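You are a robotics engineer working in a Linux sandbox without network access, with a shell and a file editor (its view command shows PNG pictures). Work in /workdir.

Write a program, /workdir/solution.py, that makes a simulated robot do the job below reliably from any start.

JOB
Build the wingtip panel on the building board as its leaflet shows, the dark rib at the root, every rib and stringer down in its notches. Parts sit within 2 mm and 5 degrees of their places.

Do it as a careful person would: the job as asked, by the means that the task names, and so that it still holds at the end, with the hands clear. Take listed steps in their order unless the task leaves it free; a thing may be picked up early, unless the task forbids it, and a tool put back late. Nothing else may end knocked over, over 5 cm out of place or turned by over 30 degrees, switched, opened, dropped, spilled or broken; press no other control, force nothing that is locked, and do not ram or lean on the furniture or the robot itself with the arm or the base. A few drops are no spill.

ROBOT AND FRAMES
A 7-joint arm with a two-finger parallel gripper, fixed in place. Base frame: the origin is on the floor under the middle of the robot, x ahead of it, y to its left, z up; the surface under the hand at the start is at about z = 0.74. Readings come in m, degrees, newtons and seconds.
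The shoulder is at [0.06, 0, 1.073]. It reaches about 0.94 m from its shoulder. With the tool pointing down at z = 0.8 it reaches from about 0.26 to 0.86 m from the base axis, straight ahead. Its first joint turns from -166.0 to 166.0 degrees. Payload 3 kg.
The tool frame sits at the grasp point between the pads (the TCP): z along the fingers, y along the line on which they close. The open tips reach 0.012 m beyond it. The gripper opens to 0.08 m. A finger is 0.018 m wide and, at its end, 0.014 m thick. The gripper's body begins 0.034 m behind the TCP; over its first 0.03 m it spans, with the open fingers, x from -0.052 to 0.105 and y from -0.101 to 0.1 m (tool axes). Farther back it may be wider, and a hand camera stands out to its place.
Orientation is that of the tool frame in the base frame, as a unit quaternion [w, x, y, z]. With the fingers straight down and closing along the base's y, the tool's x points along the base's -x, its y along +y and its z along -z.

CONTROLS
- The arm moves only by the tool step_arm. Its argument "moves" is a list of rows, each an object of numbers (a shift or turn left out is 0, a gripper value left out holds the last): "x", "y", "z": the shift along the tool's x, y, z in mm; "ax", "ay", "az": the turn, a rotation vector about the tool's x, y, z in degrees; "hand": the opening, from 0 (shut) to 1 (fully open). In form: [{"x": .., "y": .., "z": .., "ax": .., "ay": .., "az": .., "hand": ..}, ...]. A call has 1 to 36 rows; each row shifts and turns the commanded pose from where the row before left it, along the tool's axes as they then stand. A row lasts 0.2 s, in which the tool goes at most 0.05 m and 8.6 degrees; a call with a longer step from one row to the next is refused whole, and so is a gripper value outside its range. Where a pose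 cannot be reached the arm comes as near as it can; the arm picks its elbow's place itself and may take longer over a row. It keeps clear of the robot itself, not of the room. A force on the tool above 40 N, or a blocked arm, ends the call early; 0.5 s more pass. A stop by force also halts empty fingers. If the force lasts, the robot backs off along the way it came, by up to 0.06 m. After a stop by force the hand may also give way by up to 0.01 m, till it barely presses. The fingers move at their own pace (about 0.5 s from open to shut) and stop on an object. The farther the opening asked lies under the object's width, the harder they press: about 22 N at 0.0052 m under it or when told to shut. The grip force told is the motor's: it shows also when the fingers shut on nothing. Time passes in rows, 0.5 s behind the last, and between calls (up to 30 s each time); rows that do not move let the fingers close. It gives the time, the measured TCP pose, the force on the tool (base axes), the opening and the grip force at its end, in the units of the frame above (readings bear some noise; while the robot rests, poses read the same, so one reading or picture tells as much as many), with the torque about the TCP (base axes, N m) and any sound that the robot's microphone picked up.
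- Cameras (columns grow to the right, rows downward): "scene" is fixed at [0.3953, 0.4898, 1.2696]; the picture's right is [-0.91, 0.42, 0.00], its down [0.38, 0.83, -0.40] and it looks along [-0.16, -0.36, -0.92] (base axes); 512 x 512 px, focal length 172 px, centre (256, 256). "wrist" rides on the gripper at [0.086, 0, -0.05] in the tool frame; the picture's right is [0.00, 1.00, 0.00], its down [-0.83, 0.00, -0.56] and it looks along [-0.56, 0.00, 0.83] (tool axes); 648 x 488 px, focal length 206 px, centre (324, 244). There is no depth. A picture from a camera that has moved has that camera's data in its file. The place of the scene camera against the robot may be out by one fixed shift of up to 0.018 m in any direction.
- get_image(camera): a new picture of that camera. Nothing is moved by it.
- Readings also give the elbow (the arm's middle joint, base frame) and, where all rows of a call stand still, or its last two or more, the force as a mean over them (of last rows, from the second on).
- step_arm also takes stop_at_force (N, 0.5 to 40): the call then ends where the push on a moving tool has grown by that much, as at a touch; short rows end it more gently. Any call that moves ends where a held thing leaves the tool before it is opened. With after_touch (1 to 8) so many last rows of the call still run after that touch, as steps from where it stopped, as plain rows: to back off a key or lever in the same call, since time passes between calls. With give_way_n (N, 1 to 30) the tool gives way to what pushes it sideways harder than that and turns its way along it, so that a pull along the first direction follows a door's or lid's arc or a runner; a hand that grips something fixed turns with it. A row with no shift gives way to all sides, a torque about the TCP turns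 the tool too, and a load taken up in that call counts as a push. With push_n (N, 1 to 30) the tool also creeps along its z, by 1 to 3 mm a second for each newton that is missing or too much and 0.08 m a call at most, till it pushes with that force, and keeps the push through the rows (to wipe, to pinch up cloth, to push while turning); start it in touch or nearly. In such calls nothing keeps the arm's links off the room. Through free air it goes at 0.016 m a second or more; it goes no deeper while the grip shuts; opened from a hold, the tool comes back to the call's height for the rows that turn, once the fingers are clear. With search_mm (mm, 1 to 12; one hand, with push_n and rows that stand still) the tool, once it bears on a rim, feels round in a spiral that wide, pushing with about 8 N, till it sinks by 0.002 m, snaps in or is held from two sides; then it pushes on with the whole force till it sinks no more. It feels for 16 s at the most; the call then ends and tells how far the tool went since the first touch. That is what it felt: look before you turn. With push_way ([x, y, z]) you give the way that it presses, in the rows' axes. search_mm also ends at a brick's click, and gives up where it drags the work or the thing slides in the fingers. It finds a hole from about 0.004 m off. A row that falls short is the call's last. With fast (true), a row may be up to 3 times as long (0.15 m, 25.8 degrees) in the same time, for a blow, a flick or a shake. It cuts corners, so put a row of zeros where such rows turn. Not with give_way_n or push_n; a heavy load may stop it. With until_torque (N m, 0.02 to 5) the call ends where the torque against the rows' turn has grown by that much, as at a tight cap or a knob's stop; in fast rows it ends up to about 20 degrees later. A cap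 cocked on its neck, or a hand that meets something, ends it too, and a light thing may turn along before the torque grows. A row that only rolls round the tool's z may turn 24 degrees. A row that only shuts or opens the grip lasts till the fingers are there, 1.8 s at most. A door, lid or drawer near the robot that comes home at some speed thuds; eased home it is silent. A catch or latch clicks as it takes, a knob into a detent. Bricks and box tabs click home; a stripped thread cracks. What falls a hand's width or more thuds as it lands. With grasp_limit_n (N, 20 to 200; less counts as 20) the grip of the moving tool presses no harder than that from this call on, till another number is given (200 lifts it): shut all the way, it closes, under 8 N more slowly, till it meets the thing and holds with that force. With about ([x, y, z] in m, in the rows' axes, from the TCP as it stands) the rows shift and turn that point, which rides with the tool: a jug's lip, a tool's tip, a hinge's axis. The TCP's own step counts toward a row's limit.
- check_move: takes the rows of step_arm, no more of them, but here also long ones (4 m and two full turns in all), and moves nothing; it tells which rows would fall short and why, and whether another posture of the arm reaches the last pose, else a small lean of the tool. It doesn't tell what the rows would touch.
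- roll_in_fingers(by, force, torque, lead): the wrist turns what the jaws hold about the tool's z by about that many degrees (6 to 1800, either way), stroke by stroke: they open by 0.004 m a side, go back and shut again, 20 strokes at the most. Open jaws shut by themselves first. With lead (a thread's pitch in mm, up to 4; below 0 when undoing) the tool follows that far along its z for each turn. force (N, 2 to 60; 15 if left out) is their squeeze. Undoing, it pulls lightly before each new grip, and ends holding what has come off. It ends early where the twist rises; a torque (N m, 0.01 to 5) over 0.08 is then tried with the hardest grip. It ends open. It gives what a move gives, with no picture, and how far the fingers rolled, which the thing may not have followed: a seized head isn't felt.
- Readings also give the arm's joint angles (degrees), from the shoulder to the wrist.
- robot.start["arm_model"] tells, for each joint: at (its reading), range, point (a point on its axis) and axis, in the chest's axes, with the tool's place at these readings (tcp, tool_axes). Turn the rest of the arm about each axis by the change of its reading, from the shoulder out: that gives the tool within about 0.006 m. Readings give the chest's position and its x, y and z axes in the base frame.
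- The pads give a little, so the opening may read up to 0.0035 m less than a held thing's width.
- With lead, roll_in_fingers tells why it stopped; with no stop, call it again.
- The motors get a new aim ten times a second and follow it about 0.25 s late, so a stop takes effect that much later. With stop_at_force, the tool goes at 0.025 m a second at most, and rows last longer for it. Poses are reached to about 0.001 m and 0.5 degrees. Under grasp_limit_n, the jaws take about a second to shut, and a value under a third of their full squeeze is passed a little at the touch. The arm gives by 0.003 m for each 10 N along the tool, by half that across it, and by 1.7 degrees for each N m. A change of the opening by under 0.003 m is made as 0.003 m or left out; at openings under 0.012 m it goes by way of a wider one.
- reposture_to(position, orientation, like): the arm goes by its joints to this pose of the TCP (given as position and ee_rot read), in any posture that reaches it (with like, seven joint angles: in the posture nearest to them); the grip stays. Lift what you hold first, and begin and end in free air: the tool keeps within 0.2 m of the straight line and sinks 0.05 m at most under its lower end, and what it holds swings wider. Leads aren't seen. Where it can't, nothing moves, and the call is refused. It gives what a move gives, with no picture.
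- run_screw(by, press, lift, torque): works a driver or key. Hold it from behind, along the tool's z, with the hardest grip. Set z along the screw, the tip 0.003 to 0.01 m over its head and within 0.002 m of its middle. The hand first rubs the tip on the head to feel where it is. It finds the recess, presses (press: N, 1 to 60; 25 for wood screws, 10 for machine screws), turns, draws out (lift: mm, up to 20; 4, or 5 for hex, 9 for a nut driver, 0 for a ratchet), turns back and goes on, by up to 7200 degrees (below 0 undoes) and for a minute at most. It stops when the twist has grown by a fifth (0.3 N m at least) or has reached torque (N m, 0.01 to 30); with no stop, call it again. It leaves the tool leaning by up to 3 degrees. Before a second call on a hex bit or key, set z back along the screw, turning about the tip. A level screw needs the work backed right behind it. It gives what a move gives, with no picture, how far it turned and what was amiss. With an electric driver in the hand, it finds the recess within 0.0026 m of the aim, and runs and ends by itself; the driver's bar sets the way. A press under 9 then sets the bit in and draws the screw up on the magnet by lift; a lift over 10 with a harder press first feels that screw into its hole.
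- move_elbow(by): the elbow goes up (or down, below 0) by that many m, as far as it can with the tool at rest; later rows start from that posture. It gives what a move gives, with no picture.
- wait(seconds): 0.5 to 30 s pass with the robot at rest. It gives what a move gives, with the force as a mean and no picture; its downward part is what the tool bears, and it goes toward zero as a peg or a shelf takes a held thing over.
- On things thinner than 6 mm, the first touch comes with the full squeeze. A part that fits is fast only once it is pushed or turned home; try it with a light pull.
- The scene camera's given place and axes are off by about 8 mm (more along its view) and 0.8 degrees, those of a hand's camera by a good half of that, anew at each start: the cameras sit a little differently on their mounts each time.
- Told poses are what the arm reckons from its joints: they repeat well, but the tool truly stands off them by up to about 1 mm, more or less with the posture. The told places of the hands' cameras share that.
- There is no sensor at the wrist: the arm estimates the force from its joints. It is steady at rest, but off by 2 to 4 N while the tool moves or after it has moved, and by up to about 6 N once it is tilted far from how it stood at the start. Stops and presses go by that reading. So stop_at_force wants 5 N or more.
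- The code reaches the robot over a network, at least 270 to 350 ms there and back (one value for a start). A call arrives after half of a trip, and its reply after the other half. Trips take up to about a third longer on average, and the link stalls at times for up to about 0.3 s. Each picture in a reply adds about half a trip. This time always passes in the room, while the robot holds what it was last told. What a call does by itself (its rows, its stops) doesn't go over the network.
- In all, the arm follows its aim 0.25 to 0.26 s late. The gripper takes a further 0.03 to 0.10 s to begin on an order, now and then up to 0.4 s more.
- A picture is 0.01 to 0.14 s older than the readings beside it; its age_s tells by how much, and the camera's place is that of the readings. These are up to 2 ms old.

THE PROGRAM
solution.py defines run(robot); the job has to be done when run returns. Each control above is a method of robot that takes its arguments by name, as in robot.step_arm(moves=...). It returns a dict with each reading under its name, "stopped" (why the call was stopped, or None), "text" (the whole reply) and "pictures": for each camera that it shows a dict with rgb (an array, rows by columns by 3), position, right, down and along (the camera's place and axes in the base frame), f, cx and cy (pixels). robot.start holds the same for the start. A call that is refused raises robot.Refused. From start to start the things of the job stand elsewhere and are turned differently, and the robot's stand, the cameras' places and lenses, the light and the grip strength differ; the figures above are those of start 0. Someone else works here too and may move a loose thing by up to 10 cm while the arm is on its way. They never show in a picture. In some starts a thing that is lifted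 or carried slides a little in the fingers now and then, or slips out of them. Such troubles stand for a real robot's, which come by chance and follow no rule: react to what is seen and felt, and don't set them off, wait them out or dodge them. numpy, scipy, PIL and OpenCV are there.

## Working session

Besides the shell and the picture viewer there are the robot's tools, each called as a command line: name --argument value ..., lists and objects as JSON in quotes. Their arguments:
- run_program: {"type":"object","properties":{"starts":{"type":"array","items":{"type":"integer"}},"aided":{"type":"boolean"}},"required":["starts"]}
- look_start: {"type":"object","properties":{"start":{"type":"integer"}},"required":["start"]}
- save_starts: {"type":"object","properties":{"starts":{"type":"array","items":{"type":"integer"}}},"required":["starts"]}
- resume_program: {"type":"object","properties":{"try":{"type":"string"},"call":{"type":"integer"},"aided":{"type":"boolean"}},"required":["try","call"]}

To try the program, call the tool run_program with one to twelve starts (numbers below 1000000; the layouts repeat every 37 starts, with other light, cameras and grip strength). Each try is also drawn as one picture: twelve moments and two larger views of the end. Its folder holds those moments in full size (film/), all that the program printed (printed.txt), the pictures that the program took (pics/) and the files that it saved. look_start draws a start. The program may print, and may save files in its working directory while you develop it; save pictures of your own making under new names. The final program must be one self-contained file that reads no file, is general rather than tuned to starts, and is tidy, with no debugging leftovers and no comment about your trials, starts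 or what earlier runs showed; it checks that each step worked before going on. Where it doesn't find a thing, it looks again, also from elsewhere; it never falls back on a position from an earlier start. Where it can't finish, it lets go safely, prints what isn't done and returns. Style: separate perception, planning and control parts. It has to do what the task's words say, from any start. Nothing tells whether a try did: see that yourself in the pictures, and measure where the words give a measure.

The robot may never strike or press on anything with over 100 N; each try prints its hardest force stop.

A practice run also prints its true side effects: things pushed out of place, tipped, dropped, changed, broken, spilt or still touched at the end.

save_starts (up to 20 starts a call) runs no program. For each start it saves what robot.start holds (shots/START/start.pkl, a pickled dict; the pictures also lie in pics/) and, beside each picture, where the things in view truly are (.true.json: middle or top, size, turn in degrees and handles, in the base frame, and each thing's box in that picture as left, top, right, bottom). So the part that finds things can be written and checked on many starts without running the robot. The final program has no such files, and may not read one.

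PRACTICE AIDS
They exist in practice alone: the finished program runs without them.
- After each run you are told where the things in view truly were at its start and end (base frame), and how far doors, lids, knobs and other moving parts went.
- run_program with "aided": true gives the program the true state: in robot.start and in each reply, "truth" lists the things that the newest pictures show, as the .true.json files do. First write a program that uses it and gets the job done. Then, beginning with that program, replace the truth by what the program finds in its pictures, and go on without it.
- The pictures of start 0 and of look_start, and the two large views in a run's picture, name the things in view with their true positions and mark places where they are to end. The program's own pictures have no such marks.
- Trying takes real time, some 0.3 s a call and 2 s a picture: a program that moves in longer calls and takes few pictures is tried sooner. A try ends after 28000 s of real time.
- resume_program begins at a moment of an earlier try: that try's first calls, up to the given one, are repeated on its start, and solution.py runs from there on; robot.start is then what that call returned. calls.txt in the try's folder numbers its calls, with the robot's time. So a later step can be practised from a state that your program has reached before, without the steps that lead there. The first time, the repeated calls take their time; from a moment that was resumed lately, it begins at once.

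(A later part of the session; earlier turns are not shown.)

```bash
cd /workdir && cut -c1-330 runs/010_start1/printed.txt | grep -v 'settle' | tail -n +33
```

```text
go err [ 0.09  0.02 -1.11 -0.2   0.1   0.03] z 783.0 F [ 0.7 -1.8  0.5] M [ 0.33  0.14 -0.15] w 21.0 22.8  37.3 
   held [-0.85 -1.03 -0.45 -0.66 -0.12 -0.01] 0.91 0.65 dt [ 0.97 -0.62  0.26  0.01  0.02  0.01] 
   board [-0.26  0.01  0.32  0.07 -0.07 -0.06] rel [-0.61 -0.98 13.43 -0.54  0.07  0.01]
   held [-0.01  0.17 -0.31 -0.15 -0.03 -0.  ] 0.88 0.68 dt [ 0.82 -0.43  0.57 -0.18  0.   -0.  ] 
   board [-0.04  0.06  0.25  0.08 -0.07 -0.04] rel [-0.45  0.27 13.31 -0.23  0.25 -0.  ]
TRY search 0 0 0
search err [-1.72 -0.29 13.16  1.11 -0.04  0.24] z 768.4 F [-0.4 -0.1  2.3] M [ 0.21  0.18 -0.05] w 21.3 23.3 stopped in row 1: it sank and bears again, or is held from two sides; the commanded pose is now the measured one 48.6 
['mean force: [0.27, -2.7, 7.29]', "joints allow a turn about the tool's z of: [70.0, -350.0]", 'the tool went since the first touch: [0.0011, -0.0011, -0.0049]', 'stopped in row 1: it sank and bears again, or is held from two sides; the commanded pose is now the measured one']
   held [-0.28 -0.27  0.9  -0.2  -0.03  0.13] 0.89 0.58 dt [ 0.94 -0.67  0.07 -0.15 -0.02 -0.08] ('rel', array([ 1.17, -0.26, -0.5 , -1.33, -0.11, -0.05]))
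go err [-0.09  0.2   0.27 -0.15 -0.07 -0.  ] z 781.3 F [ 1.6 -1.4 -0.3] M [ 0.21  0.25 -0.19] w 21.0 22.8  50.9 
   held [-0.18  0.17  0.01  0.18  0.1   0.05] 0.84 0.52 dt [ 1.11 -0.51  0.11 -0.07  0.01 -0.09] 
   board [-0.26 -0.06  0.45  0.08 -0.06 -0.04] rel [ 1.32  0.27 12.2  -1.09 -0.06  0.  ]
   held [-0.41  0.15 -0.13  0.79  0.02 -0.01] 0.9 0.6 dt [ 1.1  -0.43  0.44 -0.08 -0.05  0.  ] 
   board [-0.33  0.14  0.2   0.07 -0.06 -0.04] rel [-0.11  0.86 12.21  0.82 -0.09  0.  ]
TRY search 0 0.9 0
search err [-0.8  -1.6  12.24  0.82 -0.33 -0.02] z 768.8 F [1.5 0.2 1.6] M [-0.03  0.21  0.06] w 21.0 23.0 stopped in row 1: it sank and bears again, or is held from two sides; the commanded pose is now the measured one 58.2 
['mean force: [-0.06, -2.52, 6.35]', "joints allow a turn about the tool's z of: [70.0, -350.0]", 'the tool went since the first touch: [-0.0005, -0.0009, -0.0073]', 'stopped in row 1: it sank and bears again, or is held from two sides; the commanded pose is now the measured one']
   held [-0.51  0.36  0.59  3.06  0.06 -0.02] 0.92 0.75 dt [ 1.12 -0.27  0.56 -0.09  0.09 -0.02] ('rel', array([-0.03, -0.16,  0.39,  3.12, -0.15,  0.02]))
go err [ 0.16  0.51  0.2  -0.07  0.15  0.  ] z 780.9 F [ 2.9 -0.4  0.9] M [-0.03  0.31  0.01] w 21.0 23.0  60.5 
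   held [-0.07 -0.2   0.31  0.6  -0.13  0.  ] 0.89 0.85 dt [ 1.16 -0.53  0.38 -0.05 -0.04 -0.01] 
   board [-0.38 -0.05  0.12  0.06 -0.04 -0.04] rel [-0.19  0.33 12.87  3.76 -0.29  0.01]
   held [ 0.06 -0.01  0.33  0.56  0.01 -0.01] 0.89 0.6 dt [ 0.4  -0.6   0.27 -0.08  0.14  0.02] 
   board [-0.24 -0.04  0.2   0.06 -0.04 -0.04] rel [-1.66  0.47 12.31  0.91  0.03 -0.03]
TRY search -0.9 0 0
search err [-0.57  0.49 11.13 -1.15 -0.54 -0.24] z 768.9 F [ 1.3 -2.5  2.2] M [0.09 0.37 0.14] w 21.0 23.1 stopped in row 1: it sank and bears again, or is held from two sides; the commanded pose is now the measured one 73.5 
['mean force: [1.48, -2.28, 7.18]', "joints allow a turn about the tool's z of: [70.0, -350.0]", 'the tool went since the first touch: [0.0001, -0.0006, -0.0032]', 'stopped in row 1: it sank and bears again, or is held from two sides; the commanded pose is now the measured one']
   held [-0.09 -0.01 -0.27 -0.7   0.72 -0.18] 0.94 0.88 dt [ 1.15 -0.54  0.46  0.01  0.    0.05] ('rel', array([-0.41,  0.19,  0.82,  1.  ,  0.2 ,  0.04]))
go err [-0.08  0.07  0.14  0.11 -0.04  0.  ] z 779.9 F [1.2 0.6 0.7] M [-0.21  0.26  0.03] w 21.0 23.0  75.8 
   held [ 0.1  -0.06  0.1  -0.26 -0.17 -0.08] 0.92 0.86 dt [ 1.06 -0.58  0.42 -0.06  0.02 -0.  ] 
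   board [-0.22 -0.13  0.23  0.06 -0.05 -0.04] rel [-0.24  0.28 11.88  0.7   0.01  0.  ]
   held [ 0.25  0.12  0.01  0.06  0.07 -0.  ] 0.94 0.87 dt [ 0.8  -0.48  0.39 -0.16  0.02  0.04] 
   board [-0.15 -0.03  0.12  0.06 -0.04 -0.05] rel [ 1.06 -0.66 11.91 -0.16  0.21  0.08]
TRY search 0.7 -0.7 0.2
search err [ 0.34  1.03 11.19 -1.1   0.78  0.8 ] z 768.8 F [-0.8 -1.6  2.5] M [ 0.3   0.24 -0.03] w 21.0 22.7 stopped in row 1: it sank and bears again, or is held from two sides; the commanded pose is now the measured one 100.9 
['mean force: [1.8, -1.17, 8.34]', "joints allow a turn about the tool's z of: [70.0, -350.0]", 'the tool went since the first touch: [0.0, 0.0002, -0.003]', 'stopped in row 1: it sank and bears again, or is held from two sides; the commanded pose is now the measured one']
   held [-0.19 -0.04 -0.05  0.05 -0.71  0.63] 0.94 0.8 dt [ 0.93 -0.52  0.65 -0.09  0.12  0.02] ('rel', array([ 0.27,  0.16,  0.89,  1.3 ,  0.21, -0.02]))
go err [0.06 0.09 0.72 0.   0.   0.  ] z 779.3 F [ 1.3 -1.  -0.2] M [ 0.08  0.41 -0.05] w 21.0 22.9  103.0 
   held [ 0.08 -0.12  0.44 -0.13  0.02 -0.03] 0.92 0.81 dt [ 0.85 -0.63  0.22 -0.06  0.1   0.02] 
   board [-0.3  -0.03  0.28  0.05 -0.04 -0.05] rel [ 0.45  0.11 11.65  1.15  0.22 -0.05]
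   held [ 0.41 -0.14 -0.22 -0.05 -0.03 -0.03] 0.93 0.81 dt [ 0.44 -0.75  0.46 -0.08  0.05 -0.01] 
   board [ 0.07 -0.09  0.08  0.07 -0.03 -0.04] rel [ 0.04 -0.15 11.56 -0.02  0.23  0.42]
TRY search 0 0 0.4
search err [-0.84 -0.1  11.37 -1.61 -0.28  0.06] z 768.3 F [0.9 0.3 7.4] M [ 0.35  0.12 -0.06] w 21.0 23.5  124.6 
['mean force: [0.23, -2.32, 7.41]', "joints allow a turn about the tool's z of: [80.0, -350.0]", 'the tool went since the first touch: [0.0001, -0.0006, -0.0004]']
   held [ 0.08  0.18 -0.3  -0.51  0.21 -0.23] 0.89 0.52 dt [ 0.75 -0.51  0.33 -0.   -0.01 -0.05] ('rel', array([ 0.97, -0.09,  0.34,  1.03, -0.14,  0.13]))
go err [-0.43 -1.29  3.37  0.37  0.35 -0.73] z 776.3 F [-0.2  1.2 -0.4] M [0.23 0.45 0.06] w 21.0 23.4  126.7 
   held [ 0.21 -0.   -0.02 -0.71  0.41 -0.28] 0.88 0.51 dt [ 0.56 -0.46  0.28  0.02 -0.    0.  ] 
   board [ 0.07 -0.01  0.33  0.05 -0.06 -0.  ] rel [ 1.48 -1.59  8.06 -0.05  0.67  0.49]
   held [-0.27 -0.35 -0.27 -0.22 -0.02  0.02] 0.87 0.67 dt [ 0.89 -0.75  0.53 -0.04  0.04 -0.04] 
   board [-0.1  -0.2   0.17  0.05 -0.05 -0.01] rel [-0.17  0.14  8.62 -0.57 -0.04  0.56]
TRY search -1 1 -0.2
search err [-1.68 -1.14 11.79  0.36  0.19  0.03] z 768.5 F [ 1.4 -0.5  1. ] M [0.09 0.1  0.04] w 21.0 23.2 stopped in row 1: the force on the tool passed its limit at 40 N (the readings are from after the stop); the commanded pose is now the measured one 140.4 
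['mean force: [2.56, -2.54, 7.57]', "joints allow a turn about the tool's z of: [70.0, -350.0]", 'the tool went since the first touch: [0.0001, -0.0012, -0.0074]', 'stops so far: 1, the hardest at 40 N', 'stopped in row 1: the force on the tool passed its limit at 40 N (the readings are from after the stop); the commanded pose i
   held [-0.59  0.3   1.26  0.56  0.3   0.34] 0.89 0.55 dt [ 0.92 -0.54  0.02 -0.01 -0.01  0.1 ] ('rel', array([ 0.03, -0.24,  1.39,  0.01,  0.45,  0.02]))
go err [-0.05 -0.21  0.37  0.11 -0.04  0.  ] z 779.9 F [ 1.3 -2.   0. ] M [ 0.13  0.3  -0.07] w 21.0 22.8  142.6 
   held [-0.17  0.06 -0.19  0.34 -0.06 -0.03] 0.94 0.86 dt [ 0.76 -0.5   0.4  -0.1   0.02  0.07] 
   board [-0.07 -0.25  0.11  0.07 -0.04  0.03] rel [-0.16 -0.34 12.69  0.3   0.37 -0.01]
   held [ 0.15  0.03  0.27  0.09  0.01 -0.01] 0.94 0.85 dt [ 0.6  -0.48  0.16 -0.07 -0.04  0.  ] 
   board [ 0.13 -0.11  0.31  0.07 -0.05 -0.01] rel [-0.1  -0.4  12.65 -0.07  0.18 -0.03]
TRY dither 0 0 0
   d0 stuck0 left 10.6 err [-0.03  0.06 -0.5   0.24  0.21  0.05] z 777.8 F [ 1.6 -2.1 -0.7] M [0.06 0.39 0.02] w 21.0 22.7  145.9 
   d1 stuck0 left 8.3 err [ 0.   -0.21 -0.19  0.2   0.1   0.05] z 775.5 F [ 1.8 -0.9  0.2] M [-0.09  0.24  0.12] w 21.0 23.3  146.9 
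   d2 stuck0 left 6.3 err [-0.02 -0.08 -0.5   0.24  0.21  0.05] z 773.5 F [ 3.  -1.2 -0.2] M [-0.07  0.39  0.09] w 21.0 23.6  147.9 
   d3 stuck0 left 4.3 err [ 0.13 -0.07 -0.5   0.24  0.21  0.05] z 771.5 F [ 2.2 -0.5  1.8] M [-0.16  0.33  0.2 ] w 21.0 23.4  148.9 
   d4 stuck0 left 1.9 err [-0.01 -0.07 -0.1   0.24  0.21  0.05] z 769.1 F [ 0.6 -0.5  0.6] M [-0.11  0.18  0.23] w 21.0 22.7  150.0 
   d5 stuck0 left 1.4 err [ 0.02  0.1  -2.    0.09  0.14 -0.06] z 768.6 F [ 0.3 -1.6  5.6] M [-0.07  0.12  0.28] w 21.0 23.1  151.0 
   d6 stuck1 left 1.4 err [-0.16  0.35 -2.51 -0.02  0.17 -0.06] z 768.6 F [ 0.8 -2.1  6.6] M [-0.09  0.16  0.37] w 21.0 22.8  153.4 
   d7 stuck2 left 1.4 err [-0.35  0.12 -2.5  -0.02  0.17 -0.06] z 768.6 F [ 1.4 -2.5  6.5] M [-0.02  0.26  0.39] w 21.0 23.1  155.9 
   d8 stuck3 left 1.4 err [ 0.12  0.38 -2.51 -0.02  0.17 -0.06] z 768.6 F [ 0.5 -2.1  5.4] M [0.08 0.25 0.34] w 21.0 23.2  158.3 
   d9 stuck4 left 1.4 err [ 0.2   0.31 -2.51 -0.02  0.17 -0.17] z 768.6 F [0.7 0.7 4.8] M [0.08 0.28 0.29] w 21.0 23.2  160.7 
   d10 stuck5 left 1.3 err [-0.72  0.29 -2.4  -0.02  0.17 -0.17] z 768.5 F [-0.6 -3.3  8.4] M [0.22 0.03 0.19] w 21.0 22.7  163.1 
False
   held [-0.48  0.09 -0.42  0.33  0.06 -0.05] 0.95 0.86 dt [ 1.1  -0.41  0.54 -0.13  0.04  0.11] ('rel', array([0.17, 0.36, 0.93, 0.58, 0.28, 0.03]))
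go err [ 0.13 -0.06 -0.07  0.24  0.21  0.05] z 779.3 F [ 0.3 -0.8  0.1] M [-0.07  0.01 -0.22] w 21.0 23.2  165.4 
   held [ 0.05 -0.18  0.28 -0.17 -0.07  0.02] 0.95 0.87 dt [ 1.04 -0.58  0.27 -0.05 -0.03 -0.01] 
   board [-0.26 -0.24  0.17  0.05 -0.04 -0.  ] rel [-0.21 -0.15 12.12  0.09  0.17 -0.06]
   held [ 0.35 -0.45  0.02  0.07  0.03 -0.02] 0.93 0.87 dt [ 0.67 -1.03  0.28 -0.03  0.04 -0.01] 
   board [ 0.01 -0.36  0.36  0.06 -0.03  0.01] rel [ 0.03  0.71 12.15 -0.25  0.   -0.08]
TRY dither 0 0.9 0
   d0 stuck0 left 10.2 err [-0.2  -0.14 -0.39  0.35 -0.06  0.06] z 777.4 F [ 1.6 -0.5  0.5] M [ 0.1   0.22 -0.03] w 21.0 22.9  170.0 
   d1 stuck0 left 8.0 err [-0.09  0.16 -0.3   0.36 -0.06  0.1 ] z 775.2 F [ 1.3 -2.9  1.2] M [ 0.22  0.31 -0.2 ] w 21.0 22.4  171.0 
   d2 stuck0 left 5.9 err [ 0.22 -0.09 -0.4   0.14  0.02 -0.05] z 773.1 F [ 1.3 -1.7  0.6] M [ 0.15  0.38 -0.04] w 21.0 22.8  172.1 
   d3 stuck0 left 4.0 err [ 0.17 -0.32 -0.59  0.21 -0.13 -0.05] z 771.2 F [ 0.7 -2.3  1.3] M [0.17 0.27 0.02] w 21.0 23.6  173.1 
   d4 stuck0 left 3.8 err [-0.05 -0.46 -2.29  0.21 -0.13 -0.05] z 771.0 F [-1.5 -2.8  6.1] M [ 0.15  0.31 -0.01] w 21.0 22.7  174.1 
   d5 stuck1 left 2.0 err [-0.47 -0.32 -0.69  0.13 -0.35 -0.04] z 769.2 F [ 0.  -5.5  5.3] M [0.05 0.15 0.05] w 21.0 22.9  176.5 
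   d6 stuck0 left 1.8 err [-0.41 -0.43 -2.28  0.09 -0.45 -0.04] z 769.0 F [-0.4 -6.4  7.6] M [0.11 0.14 0.03] w 21.0 23.1  177.5 
   d7 stuck1 left 1.7 err [-0.41 -0.43 -2.38  0.09 -0.45 -0.04] z 768.9 F [-0.7 -6.   7.6] M [0.11 0.1  0.03] w 21.0 22.7  180.0 
   d8 stuck2 left 1.7 err [-0.27 -0.42 -2.48  0.02 -0.31 -0.04] z 768.9 F [-0.5 -6.5  7.8] M [0.15 0.11 0.05] w 21.0 22.9  182.4 
   d9 stuck3 left 1.7 err [-0.27 -0.42 -2.48 -0.09 -0.27 -0.04] z 768.9 F [-0.6 -6.5  7.4] M [0.14 0.12 0.09] w 21.0 22.7  184.8 
   d10 stuck4 left 1.7 err [-0.13 -0.41 -2.49 -0.09 -0.27 -0.04] z 768.9 F [-0.7 -6.5  7.2] M [0.26 0.26 0.11] w 21.0 23.6  187.2 
   d11 stuck5 left 1.7 err [-0.27 -0.42 -2.48 -0.05 -0.16 -0.04] z 768.9 F [-0.2 -6.7  7.6] M [0.22 0.21 0.05] w 21.0 22.7  189.7 
False
   held [-0.24  0.31 -0.22  0.37  0.61  0.03] 0.93 0.81 dt [ 0.91 -0.74  0.55 -0.04 -0.01  0.04] ('rel', array([0.11, 0.55, 1.32, 0.53, 0.46, 0.02]))
go err [ 0.51  0.59 -0.04  0.13 -0.35 -0.04] z 779.2 F [ 0.9 -0.5 -0.3] M [-0.01  0.26 -0.14] w 21.0 23.1  192.0 
   held [-0.02  0.15  0.35  0.02  0.04 -0.18] 0.9 0.77 dt [ 0.88 -0.62  0.22 -0.04  0.09  0.09] 
   board [ 0.03 -0.03  0.38  0.05 -0.05 -0.01] rel [-0.63  1.29 11.94  0.38  0.44 -0.19]
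   held [ 0.22  0.03 -0.52 -0.16 -0.05 -0.  ] 0.91 0.75 dt [ 0.71 -0.55  0.8   0.01  0.03  0.04] 
   board [ 0.03 -0.02 -0.06  0.06 -0.02 -0.  ] rel [-1.03  0.4  11.94 -0.11 -0.28 -0.28]
TRY dither -0.9 0 0
   d0 stuck0 left 9.8 err [ 0.27  0.04 -0.31 -0.05 -0.22  0.25] z 777.1 F [ 0.2 -0.3  0.3] M [0.11 0.18 0.19] w 21.0 23.2  200.2 
   d1 stuck0 left 8.0 err [ 0.39  0.18 -0.72 -0.01 -0.12  0.25] z 775.3 F [ 1.6 -0.3  1.2] M [0.02 0.35 0.15] w 21.0 22.7  201.2 
   d2 stuck0 left 6.2 err [ 0.31  0.24 -0.72  0.02 -0.01  0.25] z 773.5 F [ 1.6 -0.4  1.5] M [0.05 0.34 0.11] w 21.0 23.3  202.3 
   d3 stuck0 left 4.6 err [ 0.25  0.16 -0.91  0.13 -0.05  0.25] z 771.9 F [ 1.5 -1.2  2.5] M [0.16 0.34 0.08] w 21.0 22.6  203.3 
   d4 stuck0 left 4.1 err [ 0.16  0.04 -2.01 -0.02 -0.12  0.21] z 771.4 F [ 1.4 -2.3  5.5] M [-0.01  0.31  0.18] w 21.0 23.2  204.3 
   d5 stuck1 left 3.9 err [-0.22  0.2  -2.31 -0.06 -0.23  0.11] z 771.2 F [ 0.8 -2.4  7.2] M [-0.16  0.16  0.17] w 21.0 23.3  206.8 
   d6 stuck2 left 2.2 err [-0.31  0.1  -0.8   0.12 -0.41  0.11] z 769.5 F [ 1.7 -2.4  2.7] M [-0.17 -0.04  0.14] w 21.0 23.1  209.2 
   d7 stuck0 left 2.0 err [-0.35  0.04 -2.3  -0.13 -0.44  0.11] z 769.3 F [ 0.  -3.   6.7] M [-0.17 -0.08  0.14] w 21.0 22.9  210.3 
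   d8 stuck1 left 2.0 err [-0.29  0.11 -2.5  -0.13 -0.44  0.11] z 769.3 F [ 0.2 -3.4  7.4] M [-0.12 -0.04  0.13] w 21.0 22.6  212.7 
   d9 stuck2 left 1.9 err [-0.29  0.12 -2.4  -0.24 -0.4   0.11] z 769.2 F [ 0.  -3.4  7. ] M [-0.1  -0.04  0.14] w 21.0 22.7  215.1 
   d10 stuck3 left 1.9 err [-0.29  0.11 -2.5  -0.2  -0.3   0.11] z 769.2 F [ 0.  -3.5  6.8] M [-0.12 -0.06  0.14] w 21.0 23.1  217.5 
   d11 stuck4 left 1.9 err [-0.43  0.1  -2.5  -0.2  -0.3   0.11] z 769.2 F [-0.2 -3.8  7.7] M [ 0.   -0.05  0.12] w 21.0 22.9  219.9 
   d12 stuck5 left 1.8 err [-0.35  0.04 -2.4  -0.16 -0.19  0.22] z 769.1 F [-0.3 -3.9  7.2] M [ 0.01 -0.08  0.12] w 21.0 22.9  222.3 
False
   held [-0.18  0.03  0.45  0.06  0.88  0.19] 0.94 0.85 dt [ 0.86 -0.56  0.38 -0.12 -0.04 -0.06] ('rel', array([-0.53,  0.25,  2.2 ,  0.18,  0.57,  0.04]))
go err [-0.26  0.49 -0.03 -0.05 -0.22  0.36] z 779.3 F [ 2.1 -1.2 -0.3] M [ 0.14  0.25 -0.04] w 21.0 22.7  224.6 
   held [-0.08 -0.23 -0.07  0.01 -0.17 -0.01] 0.94 0.84 dt [ 0.93 -0.76  0.5   0.01  0.02 -0.07] 
   board [-0.22 -0.22  0.1   0.05 -0.03 -0.01] rel [-0.37  0.55 12.16 -0.04  0.43 -0.1 ]
   held [ 0.3   0.15  0.22 -0.04 -0.05 -0.01] 0.94 0.88 dt [ 0.65 -0.64  0.27 -0.15 -0.01  0.01] 
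   board [ 0.02 -0.19  0.09  0.05 -0.03 -0.03] rel [ 1.35 -0.47 11.95 -0.31 -0.27  0.09]
TRY dither 0.7 -0.7 0.2
   d0 stuck0 left 8.6 err [-0.59  0.37  0.61  0.43 -0.21  0.1 ] z 775.8 F [ 0.9 -1.   0.9] M [ 0.1   0.09 -0.02] w 21.0 22.9  232.8 
   d1 stuck0 left 5.8 err [-0.32  0.39  0.3   0.35 -0.43  0.  ] z 773.0 F [ 1.9 -1.4  2.2] M [ 0.19  0.14 -0.19] w 21.0 23.5  233.8 
   d2 stuck0 left 3.9 err [-0.29  0.43 -0.61  0.39 -0.32  0.11] z 771.1 F [ 1.  -0.8  3.5] M [ 0.17  0.17 -0.05] w 21.0 23.1  234.8 
   d3 stuck0 left 3.8 err [-0.27  0.3  -2.41  0.28 -0.28  0.11] z 771.0 F [ 0.9 -1.8  6.8] M [ 0.21  0.22 -0.07] w 21.0 22.9  235.8 
   d4 stuck1 left 2.3 err [ 0.04  0.53 -1.02  0.1  -0.11 -0.11] z 769.5 F [2.5 1.8 3.4] M [0.23 0.47 0.01] w 21.0 23.1  238.3 
   d5 stuck0 left 2.1 err [-0.06  0.4  -2.32  0.03  0.04 -0.  ] z 769.3 F [ 1.8 -0.6  5.8] M [0.26 0.43 0.05] w 21.0 23.2  239.3 
   d6 stuck1 left 2.1 err [-0.07  0.39 -2.52  0.03  0.04 -0.  ] z 769.3 F [ 1.3 -0.5  6.6] M [0.24 0.42 0.05] w 21.0 22.9  241.7 
   d7 stuck2 left 2.1 err [-0.01  0.47 -2.52  0.03  0.04 -0.  ] z 769.3 F [ 0.9 -0.8  6.7] M [0.26 0.37 0.04] w 21.0 22.7  244.2 
   d8 stuck3 left 2.1 err [-0.02  0.61 -2.53 -0.11 -0.03  0.  ] z 769.3 F [1.5 1.9 6.2] M [0.2  0.34 0.07] w 21.0 22.8  246.6 
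   d9 stuck4 left 2.1 err [-0.1   0.67 -2.53 -0.11 -0.03  0.  ] z 769.3 F [1.1 2.4 6.8] M [0.09 0.31 0.13] w 21.0 22.6  249.0 
   d10 stuck5 left 2.1 err [-0.1   0.67 -2.53  0.03  0.04 -0.15] z 769.3 F [-0.2 -0.4  7.3] M [0.18 0.26 0.12] w 21.0 22.3  251.5 
False
   held [-0.32  0.1  -0.18  0.37 -0.88 -0.17] 0.93 0.76 dt [ 1.   -0.54  0.5  -0.13  0.    0.1 ] ('rel', array([ 0.46,  0.31,  2.19,  0.44, -0.87,  0.08]))
go err [ 0.07  0.56 -0.16  0.25 -0.03 -0.01] z 779.3 F [ 1.4 -1.  -0.2] M [ 0.09  0.29 -0.13] w 21.0 22.9  253.7 
   held [ 0.09 -0.2   0.13 -0.02  0.17  0.03] 0.94 0.85 dt [ 0.88 -0.75  0.4  -0.06 -0.05  0.01] 
   board [-0.11 -0.13  0.01  0.03 -0.03 -0.01] rel [ 0.59 -0.21 12.36  0.16 -0.84  0.03]
   held [ 0.1  -0.03  0.2   0.09  0.05 -0.01] 0.94 0.84 dt [ 0.78 -0.78  0.16 -0.12  0.09  0.  ] 
   board [ 0.13 -0.26  0.22  0.05 -0.04 -0.01] rel [ 0.16  0.36 11.72 -0.06 -0.03  0.12]
TRY dither 0 0 0.4
   d0 stuck0 left 9.7 err [-0.15  0.39 -0.51  0.14 -0.12  0.27] z 776.6 F [ 1.7 -1.2 -0.3] M [ 0.03  0.33 -0.17] w 21.0 22.9  262.0 
   d1 stuck0 left 7.9 err [ 0.1   0.05 -0.71  0.14 -0.12  0.27] z 774.8 F [ 0.9 -0.5  0. ] M [-0.03  0.1  -0.19] w 21.0 22.6  263.1 
   d2 stuck0 left 5.3 err [-0.06  0.35  0.09  0.25 -0.16  0.27] z 772.2 F [ 1.4 -0.2  0.2] M [-0.04  0.32 -0.16] w 21.0 23.5  264.1 
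   d3 stuck0 left 2.9 err [-0.17  0.05 -0.1   0.25 -0.16  0.27] z 769.8 F [ 1.8 -0.7  0.2] M [ 0.23  0.28 -0.05] w 21.0 23.0  265.1 
   d4 stuck0 left 2.4 err [-0.15  0.04 -2.   -0.08 -0.05  0.23] z 769.3 F [ 1.2 -2.5  5.5] M [ 0.29  0.3  -0.04] w 21.0 23.0  266.1 
   d5 stuck1 left 2.2 err [-0.09  0.1  -2.31 -0.08 -0.05  0.23] z 769.1 F [ 1.3 -2.7  5.3] M [ 0.36  0.39 -0.03] w 21.0 23.3  268.5 
   d6 stuck2 left 2.1 err [ 0.12  0.05 -2.41 -0.19 -0.01  0.23] z 769.0 F [ 0.7 -3.4  7.9] M [ 0.3   0.27 -0.05] w 21.0 23.2  270.9 
   d7 stuck3 left 2.2 err [-0.04  0.17 -2.61 -0.08 -0.05  0.23] z 769.1 F [ 0.5 -2.9  4.8] M [ 0.29  0.27 -0.09] w 21.0 22.9  273.4 
   d8 stuck4 left 2.2 err [ 0.1   0.19 -2.51 -0.08 -0.05  0.23] z 769.1 F [ 0.6 -2.5  5. ] M [ 0.09  0.18 -0.16] w 21.0 22.8  275.8 
   d9 stuck5 left 2.2 err [ 0.1   0.19 -2.51 -0.08 -0.05  0.23] z 769.1 F [ 0.9 -2.5  5.1] M [ 0.31  0.38 -0.03] w 21.0 22.9  278.2 
False
   held [-0.09  0.18 -0.16  0.02 -0.24 -0.06] 0.94 0.82 dt [ 0.88 -0.6   0.32 -0.04  0.08  0.07] ('rel', array([-0.38,  0.63,  2.07,  0.21, -0.18,  0.03]))
go err [ 0.28  0.45 -0.23  0.24 -0.16  0.23] z 779.1 F [ 0.2 -1.8 -0.4] M [ 0.32  0.08 -0.06] w 21.0 22.6  280.6 
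   held [ 0.14  0.1   0.1  -0.18 -0.04 -0.02] 0.91 0.74 dt [ 0.77 -0.49  0.26 -0.11  0.1   0.04] 
   board [ 0.16  0.02  0.27  0.05 -0.03 -0.01] rel [-0.37  0.57 12.13 -0.22 -0.32  0.05]
   held [-0.18  0.14 -0.08  0.06  0.    0.01] 0.88 0.75 dt [ 0.92 -0.36  0.33 -0.01  0.06  0.13] 
   board [-0.16  0.02  0.11  0.05 -0.03  0.01] rel [-0.63  1.19 11.8  -0.16 -0.32 -0.31]
TRY dither -1 1 -0.2
   d0 stuck0 left 9.6 err [ 0.27  0.47 -0.42  0.22 -0.38 -0.02] z 776.6 F [ 1.8 -1.4  0.7] M [0.06 0.32 0.01] w 21.0 23.2  287.5 
   d1 stuck0 left 8.1 err [ 0.12  0.43 -1.02  0.2  -0.13  0.12] z 775.1 F [ 1.6 -1.7  4.6] M [0.1  0.39 0.06] w 21.0 22.9  288.5 
   d2 stuck0 left 6.0 err [-0.08  0.36 -0.41  0.27  0.09  0.12] z 773.0 F [ 0.6 -0.3  1.8] M [0.04 0.35 0.01] w 21.0 22.8  289.6 
   d3 stuck0 left 4.4 err [-0.07  0.2  -0.91  0.23 -0.02  0.12] z 771.4 F [ 2.6 -0.1  2.4] M [ 0.11  0.43 -0.03] w 21.0 22.7  290.6 
   d4 stuck0 left 4.3 err [-0.03  0.21 -2.41  0.13  0.02  0.12] z 771.3 F [ 1.3 -0.9  6.7] M [0.08 0.4  0.05] w 21.0 23.2  291.7 
   d5 stuck1 left 4.2 err [-0.22  0.62 -2.43  0.09 -0.08  0.23] z 771.2 F [ 0.5 -0.7  6.9] M [0.05 0.39 0.  ] w 21.0 23.1  294.1 
   d6 stuck2 left 4.2 err [-0.39  0.88 -2.53  0.2  -0.12  0.23] z 771.2 F [ 2.4 -1.5  7.6] M [-0.02  0.21 -0.17] w 21.0 23.0  296.5 
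   d7 stuck3 left 4.2 err [-0.17  0.83 -2.54  0.2  -0.12  0.23] z 771.2 F [-1.1 -0.4  6.4] M [ 0.11  0.27 -0.13] w 21.0 23.4  299.0 
   d8 stuck4 left 4.0 err [-0.22  1.4  -2.36  0.09 -0.08  0.34] z 771.0 F [1.5 0.4 5.7] M [ 0.07  0.25 -0.02] w 21.0 22.8  301.4 
   d9 stuck5 left 3.9 err [ 0.13  1.36 -2.46  0.05 -0.19  0.34] z 770.9 F [ 1.8 -0.8  8.7] M [0.16 0.45 0.02] w 21.0 23.0  303.8 
False
   held [-0.08 -0.52  0.69 -0.7   1.43 -0.33] 0.87 0.82 dt [ 0.99 -0.74 -0.09 -0.03  0.11  0.01] ('rel', array([-1.11,  2.1 ,  4.7 , -0.65,  1.34, -0.88]))
go err [ 0.22  0.26 -0.16  0.19 -0.13  0.08] z 779.1 F [ 2.  -1.3 -0.5] M [ 0.19  0.27 -0.02] w 21.0 23.3  305.9 
   held [ 0.35  0.42 -0.63  0.84  0.15  0.09] 0.88 0.78 dt [ 0.61 -0.47  0.55 -0.01 -0.    0.04] 
   board [-0.1  -0.09  0.03  0.05 -0.04 -0.01] rel [-0.85  1.38 12.34  0.02  1.46 -0.55]
   d0 stuck0 left 9.6 err [-0.03  0.42 -0.02  0.3  -0.09  0.15] z 776.4 F [ 3.2 -0.5  1.7] M [ 0.04  0.34 -0.04] w 21.0 22.9  313.7 
   d1 stuck0 left 7.6 err [-0.31  0.23 -0.5   0.3  -0.09  0.15] z 774.4 F [1.2 0.  0.2] M [-0.01  0.17  0.03] w 21.0 22.9  314.7 
   d2 stuck0 left 4.9 err [-0.05  0.07  0.2   0.3  -0.09  0.15] z 771.7 F [1.3 0.  0.6] M [-0.09  0.04  0.02] w 21.0 23.1  315.8 
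   d3 stuck0 left 2.8 err [-0.22  0.03 -0.39  0.19 -0.05  0.01] z 769.6 F [ 1.7 -0.3  2.9] M [0.02 0.04 0.02] w 21.0 23.1  316.8 
   d4 stuck0 left 2.5 err [-0.23  0.02 -2.2   0.12  0.1   0.11] z 769.3 F [ 0.9 -1.4  6.2] M [0.11 0.01 0.06] w 21.0 22.6  317.9 
   d5 stuck1 left 2.4 err [-0.24  0.01 -2.39 -0.02  0.03  0.12] z 769.2 F [ 0.9 -1.5  7.3] M [0.07 0.02 0.04] w 21.0 22.7  320.3 
   d6 stuck2 left 2.3 err [-0.37 -0.14 -2.38 -0.02  0.03  0.12] z 769.1 F [ 0.  -2.7  8.5] M [0.17 0.04 0.03] w 21.0 23.3  322.7 
   d7 stuck3 left 2.3 err [-0.25  0.01 -2.49 -0.02  0.03  0.16] z 769.1 F [ 0.2 -3.2  8.6] M [0.21 0.02 0.02] w 21.0 23.0  325.1 
   d8 stuck4 left 2.3 err [-0.25  0.01 -2.49 -0.02  0.03  0.16] z 769.1 F [ 0.7 -1.7 10.2] M [0.03 0.25 0.01] w 21.0 22.9  327.5 
   d9 stuck5 left 2.3 err [-0.25  0.01 -2.49 -0.02  0.03  0.16] z 769.1 F [ 0.8 -2.2  9.6] M [ 0.    0.03 -0.01] w 21.0 23.2  329.9 
go err [-1.25  0.01 -2.49 -0.13  0.07  0.16] z 769.1 F [ 3.  -2.9  9.4] M [0.09 0.09 0.09] w 21.0 23.1  331.1 
   held [-0.32  0.25  0.27 -0.    0.27  0.22] 0.93 0.85 dt [ 0.91 -0.24  0.19 -0.05 -0.04  0.02] 
   board [ 0.09  0.07  0.13  0.03 -0.05 -0.01] rel [-0.37  0.26  2.42  0.2   0.3   0.05]
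go err [-2.25  0.01 -2.49 -0.13  0.07  0.16] z 769.1 F [ 5.6 -4.   9.2] M [0.12 0.1  0.14] w 21.0 23.5  332.9 
   held [ 0.01 -0.01  0.05  0.01  0.01  0.02] 0.93 0.84 dt [ 0.89 -0.25  0.17 -0.08 -0.06  0.05] 
   board [ 0.12  0.06  0.16  0.04 -0.05 -0.01] rel [-0.39  0.27  2.46  0.24  0.29  0.04]
go err [-3.25  0.01 -2.49 -0.06 -0.08  0.16] z 769.1 F [ 4.6 -6.4 10.2] M [0.09 0.03 0.12] w 21.0 22.8  334.6 
   held [ 0.04  0.05  0.04 -0.1  -0.03  0.01] 0.93 0.84 dt [ 0.86 -0.19  0.14 -0.07  0.07  0.05] 
   board [ 0.16  0.1   0.19  0.03 -0.05 -0.01] rel [-0.38  0.26  2.46  0.06  0.25  0.05]
go err [-4.17 -0.05 -2.5  -0.06 -0.08  0.27] z 769.1 F [ 7.6 -6.9  9.8] M [0.1  0.08 0.13] w 21.0 22.9  336.4 
   held [-0.06  0.1  -0.11  0.18  0.06  0.06] 0.93 0.87 dt [ 0.91 -0.14  0.2  -0.11  0.05 -0.02] 
   board [ 0.06  0.11  0.11  0.03 -0.06 -0.02] rel [-0.41  0.29  2.43  0.28  0.29  0.08]
go err [-0.25  0.01 -2.49 -0.06 -0.08  0.16] z 769.1 F [ 0.3 -2.4  9.6] M [0.02 0.   0.02] w 21.0 23.2  338.1 
open err [-0.26 -0.16 -3.09 -0.13  0.07  0.16] z 769.7 F [1.2 0.5 1.7] M [-0.07  0.17  0.01] w 32.0 0.1  339.8 
go err [ 0.18 -0.12  0.02  0.27 -0.19  0.15] z 838.8 F [ 0.3 -0.2  1.4] M [ 0.01  0.26 -0.06] w 32.0 0.1  341.2 
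placed [-0.34  0.22 -0.19  0.72 -0.09  0.04] 0.9172493104653244
```

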